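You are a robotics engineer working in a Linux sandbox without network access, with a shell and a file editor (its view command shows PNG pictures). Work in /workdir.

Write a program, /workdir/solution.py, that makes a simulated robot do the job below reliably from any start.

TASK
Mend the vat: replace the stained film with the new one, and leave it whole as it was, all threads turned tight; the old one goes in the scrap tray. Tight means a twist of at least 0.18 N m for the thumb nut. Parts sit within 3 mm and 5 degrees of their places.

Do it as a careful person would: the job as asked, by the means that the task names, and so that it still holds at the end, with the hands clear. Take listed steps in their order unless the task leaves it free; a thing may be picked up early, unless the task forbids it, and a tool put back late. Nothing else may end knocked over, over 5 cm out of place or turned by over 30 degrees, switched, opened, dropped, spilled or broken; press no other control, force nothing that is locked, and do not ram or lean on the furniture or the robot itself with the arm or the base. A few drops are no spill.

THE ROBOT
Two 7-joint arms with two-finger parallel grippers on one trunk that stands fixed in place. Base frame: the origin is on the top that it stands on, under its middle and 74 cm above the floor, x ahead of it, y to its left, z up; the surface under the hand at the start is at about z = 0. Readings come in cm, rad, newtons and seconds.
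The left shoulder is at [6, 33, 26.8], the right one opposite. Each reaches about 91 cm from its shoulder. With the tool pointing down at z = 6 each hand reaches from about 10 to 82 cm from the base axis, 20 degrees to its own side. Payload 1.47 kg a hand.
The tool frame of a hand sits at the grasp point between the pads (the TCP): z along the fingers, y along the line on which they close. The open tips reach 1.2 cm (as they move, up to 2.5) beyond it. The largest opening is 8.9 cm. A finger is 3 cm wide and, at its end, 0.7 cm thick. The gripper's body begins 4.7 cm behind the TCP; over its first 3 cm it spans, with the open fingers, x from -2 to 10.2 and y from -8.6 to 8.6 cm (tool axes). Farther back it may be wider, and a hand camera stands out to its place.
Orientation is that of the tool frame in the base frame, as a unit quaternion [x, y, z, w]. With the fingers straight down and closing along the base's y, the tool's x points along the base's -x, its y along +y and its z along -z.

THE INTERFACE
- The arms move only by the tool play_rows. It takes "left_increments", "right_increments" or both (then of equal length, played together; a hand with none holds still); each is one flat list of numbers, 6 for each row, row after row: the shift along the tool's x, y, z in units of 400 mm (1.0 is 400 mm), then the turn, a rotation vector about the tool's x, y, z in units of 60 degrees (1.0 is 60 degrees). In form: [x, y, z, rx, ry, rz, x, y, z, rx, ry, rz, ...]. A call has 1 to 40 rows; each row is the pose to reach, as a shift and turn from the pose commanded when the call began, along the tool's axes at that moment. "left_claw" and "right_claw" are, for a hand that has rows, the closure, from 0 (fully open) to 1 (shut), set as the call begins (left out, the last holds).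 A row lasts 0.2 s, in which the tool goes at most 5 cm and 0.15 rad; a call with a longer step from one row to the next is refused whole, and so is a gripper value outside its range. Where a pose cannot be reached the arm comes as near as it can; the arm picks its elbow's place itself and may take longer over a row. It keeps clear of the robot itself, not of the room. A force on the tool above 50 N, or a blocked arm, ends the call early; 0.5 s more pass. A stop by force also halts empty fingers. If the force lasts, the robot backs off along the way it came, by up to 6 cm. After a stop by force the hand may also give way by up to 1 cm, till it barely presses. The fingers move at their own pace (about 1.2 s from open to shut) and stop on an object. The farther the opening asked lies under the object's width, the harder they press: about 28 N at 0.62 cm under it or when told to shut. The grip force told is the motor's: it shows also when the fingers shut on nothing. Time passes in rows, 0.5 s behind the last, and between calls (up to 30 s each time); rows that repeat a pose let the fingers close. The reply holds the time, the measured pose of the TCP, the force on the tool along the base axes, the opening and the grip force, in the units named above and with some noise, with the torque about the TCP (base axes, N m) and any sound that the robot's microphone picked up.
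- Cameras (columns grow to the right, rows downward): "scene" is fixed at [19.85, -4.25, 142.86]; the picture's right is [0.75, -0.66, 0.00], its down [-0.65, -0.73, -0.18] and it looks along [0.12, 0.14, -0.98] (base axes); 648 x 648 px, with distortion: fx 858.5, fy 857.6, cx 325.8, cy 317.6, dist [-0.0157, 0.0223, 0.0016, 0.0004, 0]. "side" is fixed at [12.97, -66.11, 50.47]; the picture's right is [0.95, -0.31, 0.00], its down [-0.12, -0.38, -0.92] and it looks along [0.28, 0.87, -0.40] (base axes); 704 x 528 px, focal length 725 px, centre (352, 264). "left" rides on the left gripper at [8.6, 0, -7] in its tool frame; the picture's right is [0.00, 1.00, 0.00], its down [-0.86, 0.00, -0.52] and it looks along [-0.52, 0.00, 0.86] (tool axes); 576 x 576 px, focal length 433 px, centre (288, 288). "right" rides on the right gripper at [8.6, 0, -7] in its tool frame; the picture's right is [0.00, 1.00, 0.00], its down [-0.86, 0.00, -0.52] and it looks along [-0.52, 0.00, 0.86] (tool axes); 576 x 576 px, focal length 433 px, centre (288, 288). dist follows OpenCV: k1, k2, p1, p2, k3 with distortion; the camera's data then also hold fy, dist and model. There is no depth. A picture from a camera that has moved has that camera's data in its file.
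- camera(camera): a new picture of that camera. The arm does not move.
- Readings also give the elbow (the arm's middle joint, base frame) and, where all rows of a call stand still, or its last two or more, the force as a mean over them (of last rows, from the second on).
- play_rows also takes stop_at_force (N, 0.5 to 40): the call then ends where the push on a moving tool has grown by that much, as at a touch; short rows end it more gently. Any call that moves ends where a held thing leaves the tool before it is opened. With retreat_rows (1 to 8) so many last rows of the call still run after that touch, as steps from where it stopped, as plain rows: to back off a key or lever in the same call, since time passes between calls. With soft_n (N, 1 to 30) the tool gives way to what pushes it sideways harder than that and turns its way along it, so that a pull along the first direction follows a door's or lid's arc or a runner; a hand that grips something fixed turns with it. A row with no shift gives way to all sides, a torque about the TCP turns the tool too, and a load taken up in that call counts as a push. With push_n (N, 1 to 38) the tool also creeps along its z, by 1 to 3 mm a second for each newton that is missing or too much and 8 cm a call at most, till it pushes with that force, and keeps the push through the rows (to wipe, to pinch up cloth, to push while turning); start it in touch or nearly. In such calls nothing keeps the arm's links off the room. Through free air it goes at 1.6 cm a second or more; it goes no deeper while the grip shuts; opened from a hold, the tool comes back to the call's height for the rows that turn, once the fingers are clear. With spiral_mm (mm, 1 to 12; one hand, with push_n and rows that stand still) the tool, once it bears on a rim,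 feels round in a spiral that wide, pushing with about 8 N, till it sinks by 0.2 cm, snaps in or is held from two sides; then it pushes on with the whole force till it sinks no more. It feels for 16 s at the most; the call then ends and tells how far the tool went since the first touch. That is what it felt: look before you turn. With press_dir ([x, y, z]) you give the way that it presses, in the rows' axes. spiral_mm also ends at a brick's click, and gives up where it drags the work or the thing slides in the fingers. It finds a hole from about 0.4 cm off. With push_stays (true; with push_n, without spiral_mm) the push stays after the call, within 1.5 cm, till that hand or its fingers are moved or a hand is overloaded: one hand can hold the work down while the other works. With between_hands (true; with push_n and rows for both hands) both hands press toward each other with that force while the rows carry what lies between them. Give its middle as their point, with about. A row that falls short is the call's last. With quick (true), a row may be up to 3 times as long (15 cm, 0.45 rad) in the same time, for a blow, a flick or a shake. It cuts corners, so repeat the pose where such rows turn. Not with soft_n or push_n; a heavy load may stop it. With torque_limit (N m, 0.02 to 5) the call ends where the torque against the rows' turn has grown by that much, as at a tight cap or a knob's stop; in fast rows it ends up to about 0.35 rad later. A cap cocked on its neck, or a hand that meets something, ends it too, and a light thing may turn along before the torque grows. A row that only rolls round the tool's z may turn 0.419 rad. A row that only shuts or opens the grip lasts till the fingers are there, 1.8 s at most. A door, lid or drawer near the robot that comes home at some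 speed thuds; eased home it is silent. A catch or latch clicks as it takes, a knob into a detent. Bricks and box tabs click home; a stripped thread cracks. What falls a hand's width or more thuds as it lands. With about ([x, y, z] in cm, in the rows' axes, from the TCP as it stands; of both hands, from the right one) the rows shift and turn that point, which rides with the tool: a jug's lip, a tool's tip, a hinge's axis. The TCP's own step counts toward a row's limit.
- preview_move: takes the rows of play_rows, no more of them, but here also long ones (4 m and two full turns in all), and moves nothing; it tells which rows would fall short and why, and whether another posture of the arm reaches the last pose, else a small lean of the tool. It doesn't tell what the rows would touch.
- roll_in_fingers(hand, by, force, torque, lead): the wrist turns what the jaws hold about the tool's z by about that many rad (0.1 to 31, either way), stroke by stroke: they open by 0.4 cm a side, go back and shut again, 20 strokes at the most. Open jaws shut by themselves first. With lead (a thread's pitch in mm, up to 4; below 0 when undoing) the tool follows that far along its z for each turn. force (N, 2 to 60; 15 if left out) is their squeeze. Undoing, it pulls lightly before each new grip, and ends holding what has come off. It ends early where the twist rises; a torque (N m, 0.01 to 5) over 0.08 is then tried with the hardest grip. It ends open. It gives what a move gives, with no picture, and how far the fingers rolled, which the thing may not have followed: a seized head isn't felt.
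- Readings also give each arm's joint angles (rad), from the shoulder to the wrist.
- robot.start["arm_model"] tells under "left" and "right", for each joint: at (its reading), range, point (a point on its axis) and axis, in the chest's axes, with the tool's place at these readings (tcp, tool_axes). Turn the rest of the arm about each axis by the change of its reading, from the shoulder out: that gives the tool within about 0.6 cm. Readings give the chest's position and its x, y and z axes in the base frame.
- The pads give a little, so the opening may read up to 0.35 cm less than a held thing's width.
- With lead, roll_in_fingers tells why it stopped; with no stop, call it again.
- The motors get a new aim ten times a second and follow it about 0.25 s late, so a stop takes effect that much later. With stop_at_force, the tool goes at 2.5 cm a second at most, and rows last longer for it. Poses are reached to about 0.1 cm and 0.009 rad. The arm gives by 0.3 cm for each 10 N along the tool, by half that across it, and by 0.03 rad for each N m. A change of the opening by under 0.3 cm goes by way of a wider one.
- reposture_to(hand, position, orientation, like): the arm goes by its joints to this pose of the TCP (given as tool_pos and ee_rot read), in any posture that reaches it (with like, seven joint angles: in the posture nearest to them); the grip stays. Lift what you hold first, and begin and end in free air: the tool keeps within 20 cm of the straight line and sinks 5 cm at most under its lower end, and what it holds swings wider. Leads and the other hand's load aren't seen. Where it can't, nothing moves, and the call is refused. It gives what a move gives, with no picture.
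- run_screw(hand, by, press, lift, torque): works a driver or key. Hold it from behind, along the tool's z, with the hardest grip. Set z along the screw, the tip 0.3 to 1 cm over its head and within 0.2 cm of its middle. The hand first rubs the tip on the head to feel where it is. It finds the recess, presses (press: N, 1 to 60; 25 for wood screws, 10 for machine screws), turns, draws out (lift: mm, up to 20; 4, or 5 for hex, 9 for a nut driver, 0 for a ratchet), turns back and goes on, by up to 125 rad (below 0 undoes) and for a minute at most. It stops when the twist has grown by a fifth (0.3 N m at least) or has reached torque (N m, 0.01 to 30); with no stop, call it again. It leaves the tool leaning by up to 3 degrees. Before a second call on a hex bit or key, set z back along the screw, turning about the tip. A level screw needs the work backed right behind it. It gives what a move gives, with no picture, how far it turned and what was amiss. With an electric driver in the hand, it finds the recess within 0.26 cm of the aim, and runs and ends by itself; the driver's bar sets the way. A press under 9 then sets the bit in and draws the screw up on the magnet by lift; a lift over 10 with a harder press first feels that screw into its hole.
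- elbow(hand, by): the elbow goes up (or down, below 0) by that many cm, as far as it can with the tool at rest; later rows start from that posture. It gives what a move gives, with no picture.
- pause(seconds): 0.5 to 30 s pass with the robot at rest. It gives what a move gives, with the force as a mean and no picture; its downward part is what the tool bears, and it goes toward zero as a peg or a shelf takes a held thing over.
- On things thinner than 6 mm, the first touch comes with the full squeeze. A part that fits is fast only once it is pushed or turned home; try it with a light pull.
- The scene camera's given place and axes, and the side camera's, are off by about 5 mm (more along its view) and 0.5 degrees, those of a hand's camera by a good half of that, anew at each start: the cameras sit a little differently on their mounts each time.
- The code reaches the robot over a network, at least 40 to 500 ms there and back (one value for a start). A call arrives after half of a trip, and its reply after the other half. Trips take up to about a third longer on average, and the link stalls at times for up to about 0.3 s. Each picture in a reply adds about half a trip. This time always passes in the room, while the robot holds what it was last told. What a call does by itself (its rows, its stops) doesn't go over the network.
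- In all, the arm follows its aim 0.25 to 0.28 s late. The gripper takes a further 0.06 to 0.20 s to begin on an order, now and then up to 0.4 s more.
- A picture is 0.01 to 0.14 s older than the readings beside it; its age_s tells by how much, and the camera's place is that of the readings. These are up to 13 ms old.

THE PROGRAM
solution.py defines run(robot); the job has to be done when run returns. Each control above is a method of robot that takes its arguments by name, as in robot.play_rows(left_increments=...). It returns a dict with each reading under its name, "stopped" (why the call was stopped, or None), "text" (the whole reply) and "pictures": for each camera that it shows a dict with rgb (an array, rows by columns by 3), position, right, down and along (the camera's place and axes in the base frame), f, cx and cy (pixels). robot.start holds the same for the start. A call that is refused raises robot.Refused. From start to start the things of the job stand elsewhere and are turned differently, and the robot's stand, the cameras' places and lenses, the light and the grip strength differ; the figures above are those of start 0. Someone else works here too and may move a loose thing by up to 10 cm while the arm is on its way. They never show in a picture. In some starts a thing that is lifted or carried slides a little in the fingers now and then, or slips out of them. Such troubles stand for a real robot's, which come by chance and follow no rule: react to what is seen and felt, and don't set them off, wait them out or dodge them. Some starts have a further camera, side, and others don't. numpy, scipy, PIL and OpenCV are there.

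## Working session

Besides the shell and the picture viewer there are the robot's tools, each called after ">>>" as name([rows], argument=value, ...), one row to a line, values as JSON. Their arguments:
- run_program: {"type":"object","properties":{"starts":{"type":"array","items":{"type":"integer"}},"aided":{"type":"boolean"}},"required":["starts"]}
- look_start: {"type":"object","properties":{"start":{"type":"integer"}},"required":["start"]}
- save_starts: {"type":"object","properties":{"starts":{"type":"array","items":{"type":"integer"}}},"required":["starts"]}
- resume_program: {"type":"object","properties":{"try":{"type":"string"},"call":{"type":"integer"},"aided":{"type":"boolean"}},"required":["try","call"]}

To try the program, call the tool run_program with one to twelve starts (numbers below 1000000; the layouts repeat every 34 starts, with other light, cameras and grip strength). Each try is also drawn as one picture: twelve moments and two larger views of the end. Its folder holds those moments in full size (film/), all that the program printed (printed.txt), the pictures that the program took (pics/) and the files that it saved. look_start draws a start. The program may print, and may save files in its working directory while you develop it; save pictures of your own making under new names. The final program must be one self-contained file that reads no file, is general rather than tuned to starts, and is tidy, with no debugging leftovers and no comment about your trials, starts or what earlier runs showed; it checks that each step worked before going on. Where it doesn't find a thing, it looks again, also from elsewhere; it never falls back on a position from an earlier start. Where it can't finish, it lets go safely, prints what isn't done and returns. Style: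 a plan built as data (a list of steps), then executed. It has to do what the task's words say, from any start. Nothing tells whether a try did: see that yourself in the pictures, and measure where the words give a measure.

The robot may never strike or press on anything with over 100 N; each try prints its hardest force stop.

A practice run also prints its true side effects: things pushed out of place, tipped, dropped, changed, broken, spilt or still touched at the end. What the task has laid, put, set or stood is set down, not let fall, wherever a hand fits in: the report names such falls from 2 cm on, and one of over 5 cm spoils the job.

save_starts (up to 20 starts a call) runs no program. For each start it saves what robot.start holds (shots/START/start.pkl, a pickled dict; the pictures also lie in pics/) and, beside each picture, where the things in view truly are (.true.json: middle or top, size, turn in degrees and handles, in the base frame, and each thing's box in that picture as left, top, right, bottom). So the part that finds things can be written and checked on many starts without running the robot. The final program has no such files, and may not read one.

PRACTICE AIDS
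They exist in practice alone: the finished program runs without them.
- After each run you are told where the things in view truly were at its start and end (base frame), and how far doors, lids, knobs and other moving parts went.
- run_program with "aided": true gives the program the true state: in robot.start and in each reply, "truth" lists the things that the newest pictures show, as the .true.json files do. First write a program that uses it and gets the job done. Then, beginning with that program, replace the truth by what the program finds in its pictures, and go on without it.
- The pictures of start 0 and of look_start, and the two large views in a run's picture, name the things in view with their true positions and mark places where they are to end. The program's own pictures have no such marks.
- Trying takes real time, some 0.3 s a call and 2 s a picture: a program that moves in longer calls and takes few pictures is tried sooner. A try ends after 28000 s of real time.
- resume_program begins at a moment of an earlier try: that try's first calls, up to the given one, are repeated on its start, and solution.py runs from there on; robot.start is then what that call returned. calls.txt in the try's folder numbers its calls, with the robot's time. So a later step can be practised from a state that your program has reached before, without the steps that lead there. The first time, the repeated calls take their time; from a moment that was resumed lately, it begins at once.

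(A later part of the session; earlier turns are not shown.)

```bash
cd /workdir; cat src/g_job.py
```

```text
# ---------------------------------------------------------------- the job

SURE, LIKELY, PLAUSIBLE = 0.75, 0.5, 0.33
SURVEY = (("right", -34), ("left", 34), ("left", 11), ("right", -11))
WIDER_SURVEY = (("right", -50), ("left", 50))
ROUGH = np.array([3, 3, 0.3, 1e-4, 1e-4, 0.3])
CALIBRATION = ((-2.1, 27, 0.2), (-1.05, 22, 0.55), (0.0, 34, 0.3), (1.05, 27, 0.0), (2.1, 25, 0.3))
HELD_FRAME = np.array([0.5, 0.03, 0.3, 0.02, 0.1, 0.005])
HELD_NUT = np.array([0.2, 0.03, 0.02, 0.003, 0.02, 1e-4])
LOOK_HEIGHT = 9.0
THREAD_TURNS, FINAL_TWIST = 6.0, 0.36
NUDGES = [(0, 0), (0, 0), (0.07, 0), (-0.07, 0), (0, 0.07), (0, -0.07)]


def note(*words):
    pass


class Job:
    def __init__(self, robot):
        readings = dict(robot.start)
        self.hands = {name: Hand(robot, readings, name) for name in SIDES}
        self.room = Room()
        self.active = None
        self.home = None
        self.booked = {}
        self.doubted = []
        self.dropped = set()

    # ---- looking

    def survey_view(self, name, y):
        hand = self.hands[name]
        travel(hand, self.room, viewpoint((26, y, 0), 0, 48, 0.1), opening=0.5)
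        return hand.look()

    def survey(self):
        """Finds the vat, the new film and the tray, and maps the bare table."""
        views = []
        for name, y in SURVEY:
            if abs(y) < 20:
                self.switch_to(self.hands[name])
            views.append(self.survey_view(name, y))
        for unit in ("foot", "new film", "tray"):
            if not self.spot(views, unit):
                views += self.more_views()
                if not self.spot(views, unit):
                    raise Trouble(f"the {unit} is nowhere to be seen")
        self.room.read_floor(views)

    def more_views(self):
        views = []
        for name, y in WIDER_SURVEY:
            self.switch_to(self.hands[name])
            views.append(self.survey_view(name, y))
        return views

    def spot(self, views, unit):
        """Looks for a thing all over these pictures, taken from afar."""
        shape = self.room.shape(unit)
        fit = search(views, shape, [0], self.room.solids(without=self.room.members(unit)), ROUGH)
        note("spot", unit, fit)
        if fit is None or merit(fit, shape) < LIKELY:
            return False
        self.room.note(unit, at_height(fit.pose, 0))
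        return True

    def switch_to(self, hand):
        """Puts the other hand out of the way."""
        if self.active not in (None, hand):
            self.rest(self.active)
        self.active = hand

    def rest(self, hand):
        side = np.sign(hand.base[1])
        travel(hand, self.room, pointing_down((22, 52 * side, 30), side))

    def engage(self, hand):
        self.switch_to(hand)
        if hand.mount is None:
            self.calibrate(hand)

    def calibrate(self, hand):
        """Finds how the hand's camera sits on its mount by looking at the vat from several sides."""
        room, views, poses = self.room, [], []
        shape, solids = room.shape("foot"), room.solids(without=room.pile)
        hull, heights = hand_hull(NUT_OPENING), room.heights(SIDE_MARGIN)
        for wrist, distance, pitch in CALIBRATION[::1 if hand.last_joint < 0 else -1]:
            middle = apply(room.poses["foot"], (0, 0, 2))
            away = bearing(middle - hand.base)
            stances = [viewpoint(middle, away + wrist * k, distance + more, lean)
                       for k in (1, 0.85, 0.7) for more in (0, 5) for lean in (pitch, 0.55, 0.2, 0.0)]
            costs = [strain(hand, T, hull, heights) + i for i, T in enumerate(stances)]
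            if min(costs) == np.inf:
                continue
            travel(hand, room, stances[np.argmin(costs)], opening=NUT_OPENING)
            view = hand.look()
            fit = search([view], shape, [0], solids, ROUGH)
            note("calibrate", fit)
            if fit is None or merit(fit, shape) < PLAUSIBLE:
                continue
            if poses and np.linalg.norm(fit.pose[:2, 3] - poses[-1][:2, 3]) > 2:
                views, poses = [], []
            room.note("foot", at_height(fit.pose, 0))
            views.append(view)
            poses.append(at_height(room.poses["foot"], fit.pose[2, 3]))
        if len(views) < 3:
            self.doubted.append("foot")
            raise Trouble("the vat did not show from enough sides")
        mount, T = fit_mount(views, shape, poses)
        matches = [judge([view], shape, T, solids).matched for view in views]
        note("mount", hand.name, mount[:3, 3], turn_of(mount), T, matches)
        if min(matches) < 0.6:
            raise Trouble("the views of the vat do not agree")
        hand.mount = mount
        room.note("foot", at_height(levelled(T), 0))

    def hiding(self, hand, unit):
        """All that may hide a thing from the hand's camera."""
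        solids = self.room.solids(without=self.room.members(unit))
        return solids + ([(hand.pose @ hand.grip, SHAPES[hand.load].boxes)] if hand.load else [])

    def sight(self, hand, view, unit):
        """Brings the pose of a thing up to date from a picture and tells whether it showed."""
        room = self.room
        shape, solids, known = room.shape(unit), self.hiding(hand, unit), room.poses[unit]
        spread, heights = (LOOSE, [0, 2, 4]) if unit in self.dropped else (LYING, [known[2, 3]])
        twins = [room.pose(name)[:2, 3] for name in room.resting([unit]) if name in NUTS and unit in NUTS]

        def allowed(T):
            turned = unit not in NUTS and abs(wrap(yaw_of(T) - yaw_of(known), np.pi)) > 0.9
            taken = any(np.linalg.norm(T[:2, 3] - twin) < 2 for twin in twins)
            return np.linalg.norm((T - known)[:2, 3]) < 15 and not turned and not taken

        fit = fit_shape([view], shape, known, solids, spread)
        shown = merit(fit, shape) > PLAUSIBLE and fit.matched > 0.55
        note("sight", unit, fit)
        if merit(fit, shape) < SURE:
            other = search([view], shape, heights, solids, spread, allowed)
            note("  search", other)
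            if other and merit(other, shape) > max(LIKELY, shown * merit(fit, shape) + 0.05):
                fit, shown = other, True
        if shown:
            room.note(unit, fit.pose)
        return shown

    def confirm(self, hand, unit, view=None):
        """Makes sure that a thing is where it was last seen, give or take a little."""
        before = self.room.poses[unit]
        if not self.sight(hand, view or hand.look(), unit):
            self.doubted.append(unit)
            raise Trouble(f"the {unit} is not where it was")
        step = step_between(before, self.room.poses[unit])
        if np.linalg.norm(step[:3]) > 2 or (unit not in NUTS and abs(step[5]) > 0.1):
            self.doubted.append(unit)
            raise Trouble(f"the {unit} has moved")

    def find(self, unit):
        """Looks for a thing from above, first near its last place and then all over the table."""
        room, loaded = self.room, self.active.load is not None
        hands = [self.active] if loaded else self.hands.values()
        place, heights = at_height(room.poses[unit], 0)[:3, 3], room.heights(SIDE_MARGIN)
        for distance, wrists in ((36, (0, 0.6, -0.6)), (40, (1.5, 2.0)), (40, (-1.5, -2.0))):
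            stances = [(hand, viewpoint(place, bearing(place - hand.base) + wrist, distance - 8 * loaded, pitch))
                       for hand in hands for wrist in wrists for pitch in ((0.0,) if loaded else (0.45, 0.25, 0.05))]
            costs = [strain(hand, T, hand.hull(WIDEST), heights) + self.effort(hand) for hand, T in stances]
            if min(costs) < np.inf:
                hand, tool = stances[np.argmin(costs)]
                self.switch_to(hand)
                travel(hand, room, tool, opening=WIDEST)
                if self.sight(hand, hand.look(), unit):
                    return
        for name, y in () if loaded else SURVEY + WIDER_SURVEY:
            self.switch_to(self.hands[name])
            if self.spot([self.survey_view(name, y)], unit):
                return
        raise Trouble(f"the {unit} is nowhere to be seen")

    def check_load(self, hand):
        """Looks at how the thing lies in the fingers, and returns the picture."""
        name, shape = hand.load, SHAPES[hand.load]
        if hand.empty():
            raise Trouble(f"the {name} has left the fingers")
        view, tool = hand.look(), hand.pose
        spread = HELD_NUT if name in NUTS else HELD_FRAME
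        fit = fit_shape([view], shape, tool @ hand.grip, (), spread, axes=tool[:3, :3])
        note("held", name, fit, step_between(hand.grip, inverse(tool) @ fit.pose))
        if merit(fit, shape) < PLAUSIBLE:
            raise Trouble(f"the {name} does not lie in the fingers as it should")
        hand.grip = inverse(tool) @ fit.pose
        return view

    # ---- choosing

    def effort(self, hand):
        """The cost of bringing this hand to work."""
        return 15 * (hand is not self.active) + 25 * (hand.mount is None)

    def best_target(self, hand, name, grip, targets, heights):
        """The least strain at which the hand can put the thing down with this grip, and the target for it."""
        hull = hand_hull(open_width(name))
        tools = [target @ inverse(grip) for target in targets]
        costs = [strain(hand, tool, hull, heights) + abs(hand.wrist(tool)) for tool in tools]
        return min(costs), targets[np.argmin(costs)]

    def grasp_chooser(self, name):
        """A function that gives the cost, the hand and the grasp that suit both the thing's place and a target."""
        room, hull = self.room, hand_hull(open_width(name))
        heights = room.heights(0.4, without=room.members(room.unit(name)))
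        at_targets = room.heights(0.4, without=[*room.pile, name])
        options = []
        for hand, grasp in itertools.product(self.hands.values(), grasps(name)):
            tool = room.pose(name) @ grasp
            cost = strain(hand, tool, hull, heights) + abs(hand.wrist(tool)) + self.effort(hand)
            options.append((cost + 3 * (name not in NUTS) * abs(abs(grasp[0, 3]) - 1.8), hand, grasp))
        options.sort(key=lambda option: option[0])

        def choose(targets):
            best = (np.inf, None, None)
            for cost, hand, grasp in options:
                if cost < best[0]:
                    cost += self.best_target(hand, name, inverse(grasp), targets, at_targets)[0]
                    best = min(best, (cost, hand, grasp), key=lambda option: option[0])
            return best

        return choose

    def book(self, names, booked):
        """Places on the table for all these things, or None if there is no room for them."""
        if not names:
            return booked
        name, room = names[0], self.room
        spots = list(itertools.islice(free_spots(room, name, room.pose(name)[:3, 3], booked), 30))
        choose = self.grasp_chooser(name)
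        costs = [choose(like_poses(name, spot)[::4 if name in NUTS else 1])[0] + 0.5 * i for i, spot in enumerate(spots)]
        for i in np.argsort(costs)[:1 if name in NUTS else 3]:
            rest = self.book(names[1:], {**booked, name: spots[i]}) if costs[i] < np.inf else None
            if rest:
                return rest
        return None

    def parking_place(self, name):
        """The place booked for the thing; all places are booked anew if it is no longer free."""
        spot = self.booked.get(name)
        if spot is not None:
            spare = self.room.spare_room({}, without=[name])
            if on_floor(spare, apply(spot, SHAPES[name].hull)).min() > 1.5:
                return spot
        waiting = [other for other in ("wall", "seal", *NUTS) if other in self.room.pile and other != name]
        order = sorted([name, *waiting], key=lambda other: other in NUTS)
        self.booked = self.book(order, {}) or self.book([name], {}) or {}
        note("booked", self.booked)
        if name not in self.booked:
            raise Trouble(f"there is no room on the table for the {name}")
        return self.booked[name]

    # ---- handling

    def descend(self, hand, goal):
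        if hand.feel(goal, 4.0, stride=0.5):
            self.doubted += [unit for unit, T in self.room.poses.items() if np.linalg.norm((T - goal)[:2, 3]) < 30]
            raise Trouble(f"the {hand.name} hand met something on its way down")

    def reach_for(self, hand, name, grasp):
        """Puts the open fingers round the thing, after a look at it from above."""
        self.engage(hand)
        room = self.room
        travel(hand, room, raised(room.pose(name) @ grasp, LOOK_HEIGHT), opening=open_width(name))
        self.confirm(hand, room.unit(name))
        tool = room.pose(name) @ grasp
        if hand.in_reach(straight(hand.pose, tool)) < 1:
            hand.failures.append(tool)
            raise Trouble(f"the {name} is out of the {hand.name} hand's reach")
        hand.move(raised(tool, LOOK_HEIGHT - 3))
        self.descend(hand, tool)
        hand.settle(tool, 0.07)

    def take_hold(self, name, targets):
        """Grips the thing so that it can be taken to one of the targets, and returns the hand."""
        cost, hand, grasp = self.grasp_chooser(name)(targets)
        if cost == np.inf:
            raise Trouble(f"no hand can take the {name} to its place")
        self.reach_for(hand, name, grasp)
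        hand.set_opening(max(0.0, held_width(name) - 1.0))
        if abs(hand.opening - held_width(name)) > 0.4:
            raise Trouble(f"the fingers did not close on the {name}")
        return hand

    def lift(self, hand, name, resting):
        """Lifts the gripped thing from the pose `resting`; if it is on the studs, it goes straight along them."""
        room, start = self.room, hand.pose
        hand.load, hand.grip = name, inverse(start) @ resting
        on_studs = np.linalg.norm((resting - room.seat(name))[:2, 3]) < 0.8
        if on_studs and tilt_of(resting) > 0.03:
            hand.move(levelled(resting) @ inverse(hand.grip), stride=0.2)
        points = apply(resting, SHAPES[name].hull)
        top = STUD_TOP if on_studs else on_floor(room.heights(0.3, without=[name]), points).max()
        rise = top + TOP_MARGIN + 0.4 - points[:, 2].min()
        if hand.feel(raised(hand.pose, rise), 9.0, stride=0.5) and not hand.empty():
            hand.move(start, stride=0.5)
            hand.load = None
            raise Trouble(f"the {name} does not come free")
        room.take(name)
        self.dropped.discard(name)
        view = self.check_load(hand)
        if on_studs:
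            self.confirm(hand, "foot", view)

    def fetch(self, name, targets):
        """Picks the thing up, unless it is held already; returns the hand and the target that suits its grip."""
        hand = self.active
        if hand.load is None:
            if name in NUTS and name in self.room.pile:
                hand = self.unscrew(name)
            else:
                hand = self.take_hold(name, targets)
< truncated lines 317-318 >
...hts = self.room.heights(0.4, without=self.room.pile)
        cost, target = self.best_target(hand, name, hand.grip, targets, heights)
        if cost == np.inf:
            raise Trouble(f"the {hand.name} hand cannot take the {name} to its place")
        return hand, target

    def carry(self, hand, target, height):
        """Brings the load over the target, to this height, and returns a picture from there."""
        travel(hand, self.room, at_height(target, height) @ inverse(hand.grip))
        return self.check_load(hand)

    def let_go(self, hand, name):
        hand.set_opening(open_width(name))
        hand.load = None
        hand.move(raised(hand.pose, LOOK_HEIGHT))

    def set_down(self, hand, target):
        """Lowers the load, which hangs over the target, until it touches, and lets go."""
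        name, tool = hand.load, target @ inverse(hand.grip)
        self.descend(hand, raised(tool, 0.7))
        if not hand.feel(raised(tool, -0.8), 2.0, stride=0.12) or hand.empty():
            raise Trouble(f"the {name} met nothing to stand on")
        self.room.poses[name] = at_height(levelled(hand.pose @ hand.grip), target[2, 3])
        self.let_go(hand, name)
        self.confirm(hand, name)

    def move_vat(self, goal):
        """Takes the whole vat by its wall and moves it just above the table."""
        room = self.room
        hand = self.take_hold("wall", [goal @ pose(SEATS["wall"])])
        grip = inverse(hand.pose) @ room.poses["foot"]
        tool = goal @ inverse(grip)
        if hand.in_reach(straight(hand.pose, tool)) < 1:
            hand.failures.append(hand.pose)
            raise Trouble(f"the {hand.name} hand cannot move the vat that far")
        stopped = hand.play(straight(hand.pose, raised(hand.pose, 1.0), 0.25))
        stopped = stopped or hand.feel(raised(tool, 1.0), 15.0, stride=0.5)
        if not stopped:
            hand.settle(raised(tool, 0.7), 0.1)
        hand.move(at_height(hand.pose, tool[2, 3]), stride=0.2)
        room.note("foot", at_height(levelled(hand.pose @ grip), 0))
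        self.let_go(hand, "wall")
        self.confirm(hand, "foot")
        if stopped:
            self.doubted += list(room.poses)
            raise Trouble("the vat did not get to its place")

    def aim_at_seat(self, hand, view, target):
        """The seat nearest to the target, from the foot's own edges in the picture."""
        room = self.room
        offset = inverse(room.poses["foot"]) @ target
        self.confirm(hand, "foot", view)
        solids = self.hiding(hand, "foot") + [(room.seat(part), SHAPES[part].boxes) for part in room.pile[1:]]
        fit = fit_shape([view], SHAPES["foot"], room.poses["foot"], solids, reaches=(3, 2, 2, 2))
        note("foot alone", fit, step_between(room.poses["foot"], fit.pose))
        if fit.matched > 0.5 and fit.seen > 60:
            room.note("foot", fit.pose)
        return room.poses["foot"] @ offset

    def slip_over_studs(self, hand, target):
        """Brings the load's holes over the studs' ends and returns the pose of its seat."""
        for attempt, (x, y) in enumerate(NUDGES):
            view = self.carry(hand, target, STUD_TOP + 1.6)
            target = self.aim_at_seat(hand, view, target)
            tool = at_height(target @ pose((x, y, 0)), STUD_TOP) @ inverse(hand.grip)
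            hand.settle(raised(tool, 0.35), 0.03, lever=0 if hand.load in NUTS else 10)
            met = hand.feel(raised(tool, -0.5), 2.5, stride=0.1)
            note("insert", attempt, met, step_between(tool, hand.pose))
            if hand.empty():
                raise Trouble(f"the {hand.load} has left the fingers")
            if not met or hand.pose[2, 3] < tool[2, 3] - 0.35:
                return target
            hand.move(raised(hand.pose, 1.6))
        raise Trouble(f"the {hand.load} does not go over the studs")

    # ---- nuts

    def best_sweep(self, name):
        """The hand that can turn the nut with the fewest strokes, and the ends of its wrist's sweep."""
        room = self.room
        position = apply(room.seat(name), grasps(name)[0][:3, 3])
        heights, options = room.heights(0.8, without=room.pile), []
        for hand in self.hands.values():
            low, high = free_sweep(hand, position, heights)
            tool = pointing_down(position, bearing(position - hand.base) + (low + high) / 2)
            cost = strain(hand, tool, hand_hull(NUT_OPENING), heights) + self.effort(hand)
            options.append((cost + 100 / (high - low + 1e-3) if high - low > 0.6 else np.inf, hand, (low, high)))
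        cost, hand, sweep = min(options, key=lambda option: option[0])
        note("sweep", name, cost, hand.name, sweep)
        if cost == np.inf:
            raise Trouble(f"no hand can turn the {name}")
        return hand, sweep

    def nut_poses(self, hand, name, sweep):
        """The nut in its seat, turned to several angles that a hand with this sweep can grasp it at."""
        seat = self.room.seat(name)[:3, 3]
        wrists = np.linspace(max(sweep[0] + 0.1, -2.0), min(sweep[1] - 0.1, 2.0), 7)
        return [flat(*seat, bearing(seat - hand.base) + wrist) for wrist in wrists]

    def reach_for_nut(self, name):
        """Puts the fingers round a nut on its stud; returns the hand and its sweep."""
        room, grasp = self.room, grasps(name)[0]
        hand, sweep = self.best_sweep(name)
        self.engage(hand)
        heights = room.heights(0.4, without=room.pile)
        _, nut = self.best_target(hand, name, inverse(grasp), self.nut_poses(hand, name, sweep), heights)
        self.reach_for(hand, name, inverse(room.seat(name)) @ nut @ grasp)
        return hand, sweep

    def turn_left(self, hand, sweep, way):
        """How far the hand can still turn clockwise (way 1) or back (way -1)."""
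        wrist = hand.wrist(hand.pose, hand.last_joint)
        return max(0.0, min(way * (wrist - sweep[way < 0]), 2.9 + way * hand.last_joint))

    def free_turn(self, hand, angle):
        """As much of this turn about the tool's axis as the arm can make."""
        share = hand.in_reach([hand.pose @ flat(0, 0, 0, a) for a in np.linspace(0, angle, 16)[1:]])
        return angle if share == 1 else angle * max(share - 0.05, 0)

    def wind_back(self, hand, sweep, way):
        """Opens the fingers and goes to where a stroke this way begins, if there is much to gain."""
        angle = self.turn_left(hand, sweep, -way)
        if angle > self.turn_left(hand, sweep, way) and hand.roll(self.free_turn(hand, -way * angle), NUT_OPENING):
            raise Trouble("the hand was stopped while it turned back")

    def stroke(self, hand, sweep, way, most=np.inf, **options):
        """Turns the nut as far as the wrist allows; returns the angle and whether the stroke was stopped."""
        self.wind_back(hand, sweep, way)
        angle, before = min(most, self.turn_left(hand, sweep, way)), hand.wrist(hand.pose, hand.last_joint)
        stopped = hand.roll(self.free_turn(hand, way * max(angle, 0.05)), 2 * KNOB_RADIUS - 0.9, THREAD_PITCH, **options)
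        if abs(hand.opening - 2 * KNOB_RADIUS) > 0.4:
            raise Trouble("the fingers are not on the nut")
        return way * (before - hand.wrist(hand.pose, hand.last_joint)), stopped

    def unscrew(self, name):
        """Turns the nut off its stud and lifts it; returns the hand that holds it."""
        hand, sweep = self.reach_for_nut(name)
        turned, needed = 0.0, 2 * np.pi * (THREAD_TURNS + 0.4)
        for _ in range(100):
            angle, stopped = self.stroke(hand, sweep, -1, most=needed - turned + 0.3)
            turned += angle
            if stopped or turned > 2 * np.pi * (THREAD_TURNS + 4):
                break
            if turned >= needed:
                start = hand.pose
                if not hand.feel(raised(start, 0.5), 3.0, stride=0.1):
                    self.lift(hand, name, hand.pose @ inverse(grasps(name)[0]))
                    return hand
                hand.move(start)
                needed += 2 * np.pi * 0.7
        raise Trouble(f"the {name} does not come off its stud")

    def run_down(self, hand, sweep):
        """Turns the nut, which sits on the start of its thread, until it is nearly home."""
        turned, free = 0.0, 2 * np.pi * (THREAD_TURNS - 1)
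        for _ in range(100):
            options = {"torque_limit": 0.15} if turned > free - 0.3 else {}
            angle, stopped = self.stroke(hand, sweep, 1, most=np.inf if options else free - turned, **options)
            turned += angle
            if stopped or turned > 2 * np.pi * (THREAD_TURNS + 2):
                return

    def tighten(self, hand, name, sweep):
        for _ in range(25):
            self.wind_back(hand, sweep, 1)
            stopped = hand.call("roll_in_fingers", hand=hand.name, by=min(2.0, self.turn_left(hand, sweep, 1)),
                                force=20, torque=FINAL_TWIST, lead=10 * THREAD_PITCH)
            if stopped and "twist" in stopped:
                return
        raise Trouble(f"the {name} does not get tight")

    # ---- the steps of the plan

    def make_room(self):
        """Moves the vat out if it stands too near the robot for its nuts to be turned."""
        room, hands = self.room, self.hands.values()
        if crowding(hands, room.poses["foot"]) <= 0:
            return
        choose = self.grasp_chooser("wall")
        for goal in roomy_places(hands, room)[:40]:
            if choose([goal @ pose(SEATS["wall"])])[0] < np.inf:
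                self.home = room.poses["foot"] if self.home is None else self.home
                note("move to", goal)
                return self.move_vat(goal)

    def put_back(self):
        """Moves the vat to where it stood."""
        for _ in range(0 if self.home is None else 2):
            step = step_between(self.room.poses["foot"], self.home)
            if np.linalg.norm(step[:2]) > 0.3 or abs(step[5]) > 0.03:
                self.move_vat(self.home)

    def put_aside(self, name):
        """Sets the part down on a bare place of the table."""
        if name in self.room.poses and name not in self.dropped:
            return
        spot = self.parking_place(name)
        hand, target = self.fetch(name, like_poses(name, spot))
        self.carry(hand, target, CARRY_HEIGHT)
        self.set_down(hand, target)

    def scrap(self, name):
        """Lays the part in the tray."""
        room = self.room
        targets = [T for y in (1, -1) for T in like_poses(name, room.poses["tray"] @ pose((0, y, TRAY_FLOOR)))]
        hand, target = self.fetch(name, targets)
        offset = inverse(room.poses["tray"]) @ target
        self.confirm(hand, "tray", self.carry(hand, target, CARRY_HEIGHT + 0.5))
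        self.set_down(hand, room.poses["tray"] @ offset)

    def stack(self, name):
        """Puts the frame over the studs, onto the pile."""
        room = self.room
        if name not in room.pile:
            hand, target = self.fetch(name, like_poses(name, room.seat(name))[:2 if "film" in name else 1])
            target = self.slip_over_studs(hand, target)
            tool = target @ inverse(hand.grip)
            if not hand.feel(raised(tool, 0.6), 6.0, stride=0.4):
                hand.feel(raised(tool, -0.5), 3.0, stride=0.12)
            note("seated", step_between(tool, hand.pose))
            if hand.pose[2, 3] > tool[2, 3] + 0.3:
                raise Trouble(f"the {name} sticks on the studs")
            room.add_to_pile(name)
            self.let_go(hand, name)
        self.confirm(self.active, "foot")

    def screw_on(self, name):
        """Puts the nut on its stud and turns it tight."""
        room = self.room
        if name in room.pile:
            hand, sweep = self.reach_for_nut(name)
        else:
            hand, sweep = self.best_sweep(name)
            self.engage(hand)
            hand, target = self.fetch(name, self.nut_poses(hand, name, sweep))
            self.slip_over_studs(hand, target)
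            hand.feel(raised(hand.pose, -0.8), 3.0, stride=0.1)
            note("on thread", hand.pose @ hand.grip)
            room.add_to_pile(name)
            hand.load = None
            self.run_down(hand, sweep)
        self.tighten(hand, name, sweep)
        self.let_go(hand, name)
        self.confirm(hand, "foot")

    def stand_clear(self):
        self.rest(self.active)

    def recover(self):
        """Gets the hand into free air after a step has failed, and finds what is in doubt."""
        hand, room = self.active, self.room
        if hand is None:
            return
        if hand.load and hand.empty():
            room.take(hand.load)
            room.poses[hand.load] = at_height(levelled(hand.pose @ hand.grip), 0)
            self.doubted[:0] = [hand.load, "foot"]
            self.dropped.add(hand.load)
            hand.load = None
        if hand.load is None:
            hand.set_opening(min(max(hand.opening + 1.3, 2.3), WIDEST))
        hand.feel(at_height(hand.pose, max(hand.pose[2, 3], 12)), 15.0, stride=0.5)
        while self.doubted:
            unit = self.doubted[0]
            if unit in room.poses:
                self.find(unit)
            self.doubted = [other for other in self.doubted if other != unit]
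        for name in self.dropped - set(NUTS):
            step = step_between(room.seat(name), room.poses[name])
            if np.linalg.norm(step[:3]) < 0.35 and tilt_of(room.poses[name]) < 0.035:
                room.add_to_pile(name)
                self.dropped.remove(name)


PLAN = [
    ("look over the table", Job.survey, ()),
    ("make room round the vat", Job.make_room, ()),
    ("take off the first nut", Job.put_aside, ("first nut",)),
    ("take off the second nut", Job.put_aside, ("second nut",)),
    ("take off the wall", Job.put_aside, ("wall",)),
    ("take off the seal", Job.put_aside, ("seal",)),
    ("look at the scrap tray", Job.find, ("tray",)),
    ("lay the stained film in the scrap tray", Job.scrap, ("stained film",)),
    ("put on the new film", Job.stack, ("new film",)),
    ("put on the seal", Job.stack, ("seal",)),
    ("put on the wall", Job.stack, ("wall",)),
    ("screw the first nut tight", Job.screw_on, ("first nut",)),
    ("screw the second nut tight", Job.screw_on, ("second nut",)),
    ("put the vat back in its place", Job.put_back, ()),
    ("take the hands away", Job.stand_clear, ()),
]
ATTEMPTS = 6


def run(robot):
    job = Job(robot)
    for index, (title, step, arguments) in enumerate(PLAN):
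        note("STEP", title)
        for attempt in range(ATTEMPTS):
            try:
                if attempt:
                    job.recover()
                step(job, *arguments)
                break
            except Trouble as trouble:
                print(f"{title}: {trouble}")
                note("TROUBLE", trouble)
        else:
            print("Not done: " + "; ".join(title for title, _, _ in PLAN[index:]))
            return
    print("The vat is mended.")
```

```bash
cd /workdir; cat src/a_head.py src/b_shapes.py; sed -n 312,322p src/g_job.py
```

```text
"""Mend the resin vat: swap the stained film for the new one and screw the vat together again.

Lengths are in cm, angles in rad, forces in N and torques in N m, all in the base frame
unless a name says otherwise. Poses are 4 x 4 matrices.
"""
import itertools
import re
from collections import namedtuple

import cv2
import numpy as np
from scipy import ndimage
from scipy.spatial.transform import Rotation


# ---------------------------------------------------------------- poses

UP = np.array([0.0, 0.0, 1.0])


def pose(position=(0, 0, 0), turn=(0, 0, 0)):
    """The pose with this position and this rotation vector."""
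    T = np.eye(4)
    T[:3, :3] = Rotation.from_rotvec(turn).as_matrix()
    T[:3, 3] = position
    return T


def flat(x, y, z, yaw):
    return pose((x, y, z), (0, 0, yaw))


def inverse(T):
    return np.linalg.inv(T)


def apply(T, points):
    return np.asarray(points, float) @ T[:3, :3].T + T[:3, 3]


def shifted(T, shift):
    return pose(shift) @ T


def raised(T, dz):
    return shifted(T, (0, 0, dz))


def at_height(T, z):
    return raised(T, z - T[2, 3])


def turn_of(T):
    return Rotation.from_matrix(T[:3, :3]).as_rotvec()


def yaw_of(T):
    return float(np.arctan2(T[1, 0], T[0, 0]))


def tilt_of(T):
    return float(np.arccos(np.clip(T[2, 2], -1, 1)))


def levelled(T):
    return flat(*T[:3, 3], yaw_of(T))


def wrap(angle, period=2 * np.pi):
    return (angle + period / 2) % period - period / 2


def heading(angle):
    return np.array([np.cos(angle), np.sin(angle), 0.0])


def bearing(vector):
    return float(np.arctan2(vector[1], vector[0]))


def pointing_down(position, side, pitch=0.0):
    """A tool pose with the fingers down and the hand camera toward the bearing `side`."""
    return flat(*position, side) @ pose(turn=(np.pi, 0, 0)) @ pose(turn=(0, pitch, 0))


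# ---------------------------------------------------------------- the shapes of the things

STUD_X, STUD_RADIUS, STUD_TOP = 9.0, 0.3, 5.0
EAR_END, EAR_HALF, LAYER, HOLE_RADIUS = 10.3, 1.5, 0.9, 0.36
WINDOW, BEVEL = (6.5, 3.8), (0.015, 0.04)
SLEEVE_RADIUS, KNOB_RADIUS, KNOB_FOOT, NUT_HEIGHT = 0.7, 1.3, 2.3, 3.5
NUT_SEAT, THREAD_PITCH = 3.6, 0.1
TRAY_HALF, TRAY_HEIGHT, TRAY_FLOOR, TRAY_RIM = (13.0, 7.5), 2.6, 0.4, 0.6
HALF_TURN = flat(0, 0, 0, np.pi)


def box(low, high):
    low, high = np.minimum(low, high), np.maximum(low, high)
    return np.concatenate([(low + high) / 2, (high - low) / 2])


MEMBRANE = box((-WINDOW[0], -WINDOW[1], 0), (*WINDOW, 0.1))


def line(a, b, step=0.35, margin=0.2):
    """Points along a straight edge, each with the edge's direction."""
    a, b = np.array(a, float), np.array(b, float)
    length = np.linalg.norm(b - a)
    along = np.linspace(margin, length - margin, max(2, int(length / step)))
    direction = (b - a) / length
    return np.hstack([a + along[:, None] * direction, np.tile(direction, (len(along), 1))])


def circle(x, z, radius, count):
    a = np.linspace(0, 2 * np.pi, count, endpoint=False)
    zero = 0 * a
    return np.column_stack([x + radius * np.cos(a), radius * np.sin(a), z + zero, -np.sin(a), np.cos(a), zero])


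def rectangle(hx, hy, z, margin=0.2):
    corners = [(hx, hy, z), (-hx, hy, z), (-hx, -hy, z), (hx, -hy, z)]
    return np.vstack([line(corners[i - 1], corners[i], margin=margin) for i in range(4)])


class Shape:
    """Edges to look for, boxes that hide what lies behind them, and skins: a colour with points that show it.
    `top` is the height of the face that shows best from above. Posts are upright round parts."""

    def __init__(self, edges, boxes, skins, half, top, posts=()):
        self.edges, self.boxes, self.skins = np.vstack(edges), np.vstack(boxes), skins
        self.half, self.top, self.posts = np.array(half), top, list(posts)
        self.hull = self.edges[::4, :3]

    def bounds(self, margin):
        """A box round the whole shape."""
        return box(np.array([*-self.half, 0]) - margin, np.array([*self.half, self.top]) + margin)

    def outline(self, eye):
        """The edges, with the flanks of the round parts as they show from the point `eye`."""
        flanks = []
        for x, radius, low, high in self.posts:
            toward = eye[:2] - (x, 0)
            spread = np.arccos(min(1.0, radius / max(np.linalg.norm(toward), 1e-6)))
            for sign in (1, -1):
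                foot = (x, 0, 0) + radius * heading(bearing(toward) + sign * spread)
                flanks.append(line(foot + low * UP, foot + high * UP, 0.12, 0.1))
        return np.vstack([self.edges] + flanks)


def frame_shape(colour, bar, height=LAYER, studs=False, opaque=False):
    """A rectangular frame with an ear at each end; its origin is under its middle."""
    ix, iy = WINDOW
    ox, oy = ix + bar, iy + bar
    side, rim = BEVEL
    end, wide = EAR_END - side, EAR_HALF - side
    edges, posts = [], []
    boxes = [MEMBRANE] if opaque else []
    for z in (rim, height - rim):
        edges += [rectangle(ox - side, oy - side, z), rectangle(ix + side, iy + side, z)]
    for sx in (1, -1):
        boxes += [box((sx * ix, -oy, 0), (sx * ox, oy, height)), box((-ox, sx * iy, 0), (ox, sx * oy, height)),
                  box((sx * ix, -EAR_HALF, 0), (sx * EAR_END, EAR_HALF, LAYER))]
        for z in (rim, LAYER - rim):
            edges.append(line((sx * end, -wide, z), (sx * end, wide, z)))
            edges += [line((sx * ox, y, z), (sx * end, y, z)) for y in (wide, -wide)]
        edges += [line((sx * (ox - side), y, 0), (sx * (ox - side), y, height)) for y in (oy - side, side - oy)]
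        if studs:
            edges.append(circle(sx * STUD_X, STUD_TOP - rim, STUD_RADIUS - 0.03, 12))
            posts.append((sx * STUD_X, STUD_RADIUS, LAYER, STUD_TOP))
        else:
            edges.append(circle(sx * STUD_X, LAYER - rim, HOLE_RADIUS, 14))
    skins = [(colour, rectangle(ox - bar / 2, oy - bar / 2, height)[::2, :3])]
    if studs:
        skins.append((colour, rectangle(ox, oy, height / 2)[::2, :3]))
    return Shape(edges, boxes, skins, (EAR_END, oy), height, posts)


def round_boxes(radius, low, high):
    """Boxes that fill most of an upright cylinder."""
    reaches = [radius * heading(angle)[:2] for angle in np.radians([12, 28, 45, 62, 78])]
    return [box((*-reach, low), (*reach, high)) for reach in reaches]


def nut_shape():
    """A brass sleeve under a black knob; its origin is the mouth of the sleeve."""
    edges = [circle(0, 0, SLEEVE_RADIUS, 36), circle(0, KNOB_FOOT, KNOB_RADIUS, 48),
             circle(0, NUT_HEIGHT, KNOB_RADIUS, 48)]
    boxes = round_boxes(SLEEVE_RADIUS, 0, KNOB_FOOT) + round_boxes(KNOB_RADIUS, KNOB_FOOT, NUT_HEIGHT)
    skins = [("black", np.vstack([circle(0, NUT_HEIGHT, radius, 12)[:, :3] for radius in (0.4, 0.9)])),
             ("brass", np.vstack([circle(0, z, SLEEVE_RADIUS - 0.05, 16)[:, :3] for z in (0.4, 0.8, 1.2)]))]
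    posts = [(0, SLEEVE_RADIUS, 0, KNOB_FOOT), (0, KNOB_RADIUS, KNOB_FOOT, NUT_HEIGHT)]
    return Shape(edges, boxes, skins, (KNOB_RADIUS, KNOB_RADIUS), NUT_HEIGHT, posts)


def tray_shape():
    hx, hy = TRAY_HALF
    rim = TRAY_HEIGHT - 0.2
    skins = [(colour, rectangle(hx + out, hy + out, rim, 1.5)[::2, :3])
             for colour, out in (("green", -0.3), ("grey", 0.4))]
    boxes = [box((-hx, -hy, 0), (hx, hy, TRAY_FLOOR))]
    for sign in (1, -1):
        boxes += [box((sign * hx, -hy, 0), (sign * (hx - TRAY_RIM), hy, rim)),
                  box((-hx, sign * hy, 0), (hx, sign * (hy - TRAY_RIM), rim))]
    return Shape([rectangle(hx, hy, rim, 1.5)], boxes, skins, TRAY_HALF, rim)


SHAPES = {
    "foot": frame_shape("black", 1.4, studs=True),
    "stained film": frame_shape("brown", 1.0, opaque=True),
    "new film": frame_shape("blue", 1.0),
    "seal": frame_shape("red", 0.9),
    "wall": frame_shape("grey", 0.8, height=2.6),
    "first nut": nut_shape(),
    "second nut": nut_shape(),
    "tray": tray_shape(),
}
NUTS = ("first nut", "second nut")
SEATS = {
    "foot": np.zeros(3),
    "stained film": LAYER * UP,
    "new film": LAYER * UP,
    "seal": 2 * LAYER * UP,
    "wall": 3 * LAYER * UP,
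    "first nut": np.array([STUD_X, 0, NUT_SEAT]),
    "second nut": np.array([-STUD_X, 0, NUT_SEAT]),
}


def pile_shape(names):
    """The shape of the foot with these parts, listed from the bottom up, in their seats."""
    frames = [name for name in names if name not in NUTS]
    edges, boxes, skins, posts = [], [], [], []
    for name in frames[::-1] + [name for name in names if name in NUTS]:
        shape, seat = SHAPES[name], SEATS[name]
        edges.append(shape.edges + (*seat, 0, 0, 0))
        boxes.append(shape.boxes + (*seat, 0, 0, 0))
        skins += [(colour, points + seat) for colour, points in shape.skins]
        posts += [(x + seat[0], radius, low + seat[2], high + seat[2]) for x, radius, low, high in shape.posts]
    return Shape(edges, boxes, skins, SHAPES["foot"].half, SEATS[frames[-1]][2] + SHAPES[frames[-1]].top, posts)


def held_width(name):
    return 2 * KNOB_RADIUS if name in NUTS else SHAPES[name].half[1] - WINDOW[1]


def tip_reach(opening):
    """How far the finger tips lie beyond the TCP at this opening."""
    return float(np.interp(opening, [0, 1.8, 2.7, 4.0, 6.2, 8.9], [2.5, 2.54, 2.52, 2.42, 2.09, 1.25]))


def finger_boxes(opening):
    """Boxes round the fingers and their knuckles, in the tool frame."""
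    tip, inner = tip_reach(opening), opening / 2 - 0.06
    sections = [(1.25, 0.9, -0.1, 1.0), (1.6, 0.9, 1.0, 4.2), (1.4, 1.5, 1.4, 4.2), (1.9, 2.0, 3.5, 5.2),
                (1.9, 3.0, 5.2, 8.0)]
    return np.array([box((-wide, side * inner, tip - near), (wide, side * (inner + thick), tip - far))
                     for side in (1, -1) for wide, thick, near, far in sections])


def corners(boxes):
    signs = np.array(list(itertools.product((-1, 1), repeat=3)))
    return (boxes[:, None, :3] + signs * boxes[:, None, 3:]).reshape(-1, 3)


def hand_hull(opening):
    """Points on the outside of the fingers, the gripper's body and the camera, in the tool frame."""
    span = 6.5 + 0.24 * opening
    body = [(x, y, -4.7) for x in (-2, 2) for y in np.linspace(-span, span, 7)]
    camera = [(x, y, -4.7) for x in (4, 6, 8, 10.2) for y in (-2.2, 0, 2.2)]
    wrist = circle(0, -11.0, 7.0, 16)[:, :3]
    return np.vstack([corners(finger_boxes(opening)), body, camera, wrist])
        if hand.load is None:
            if name in NUTS and name in self.room.pile:
                hand = self.unscrew(name)
            else:
                hand = self.take_hold(name, targets)
                self.lift(hand, name, self.room.pose(name))
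        heights = self.room.heights(0.4, without=self.room.pile)
        cost, target = self.best_target(hand, name, hand.grip, targets, heights)
        if cost == np.inf:
            raise Trouble(f"the {hand.name} hand cannot take the {name} to its place")
        return hand, target
```

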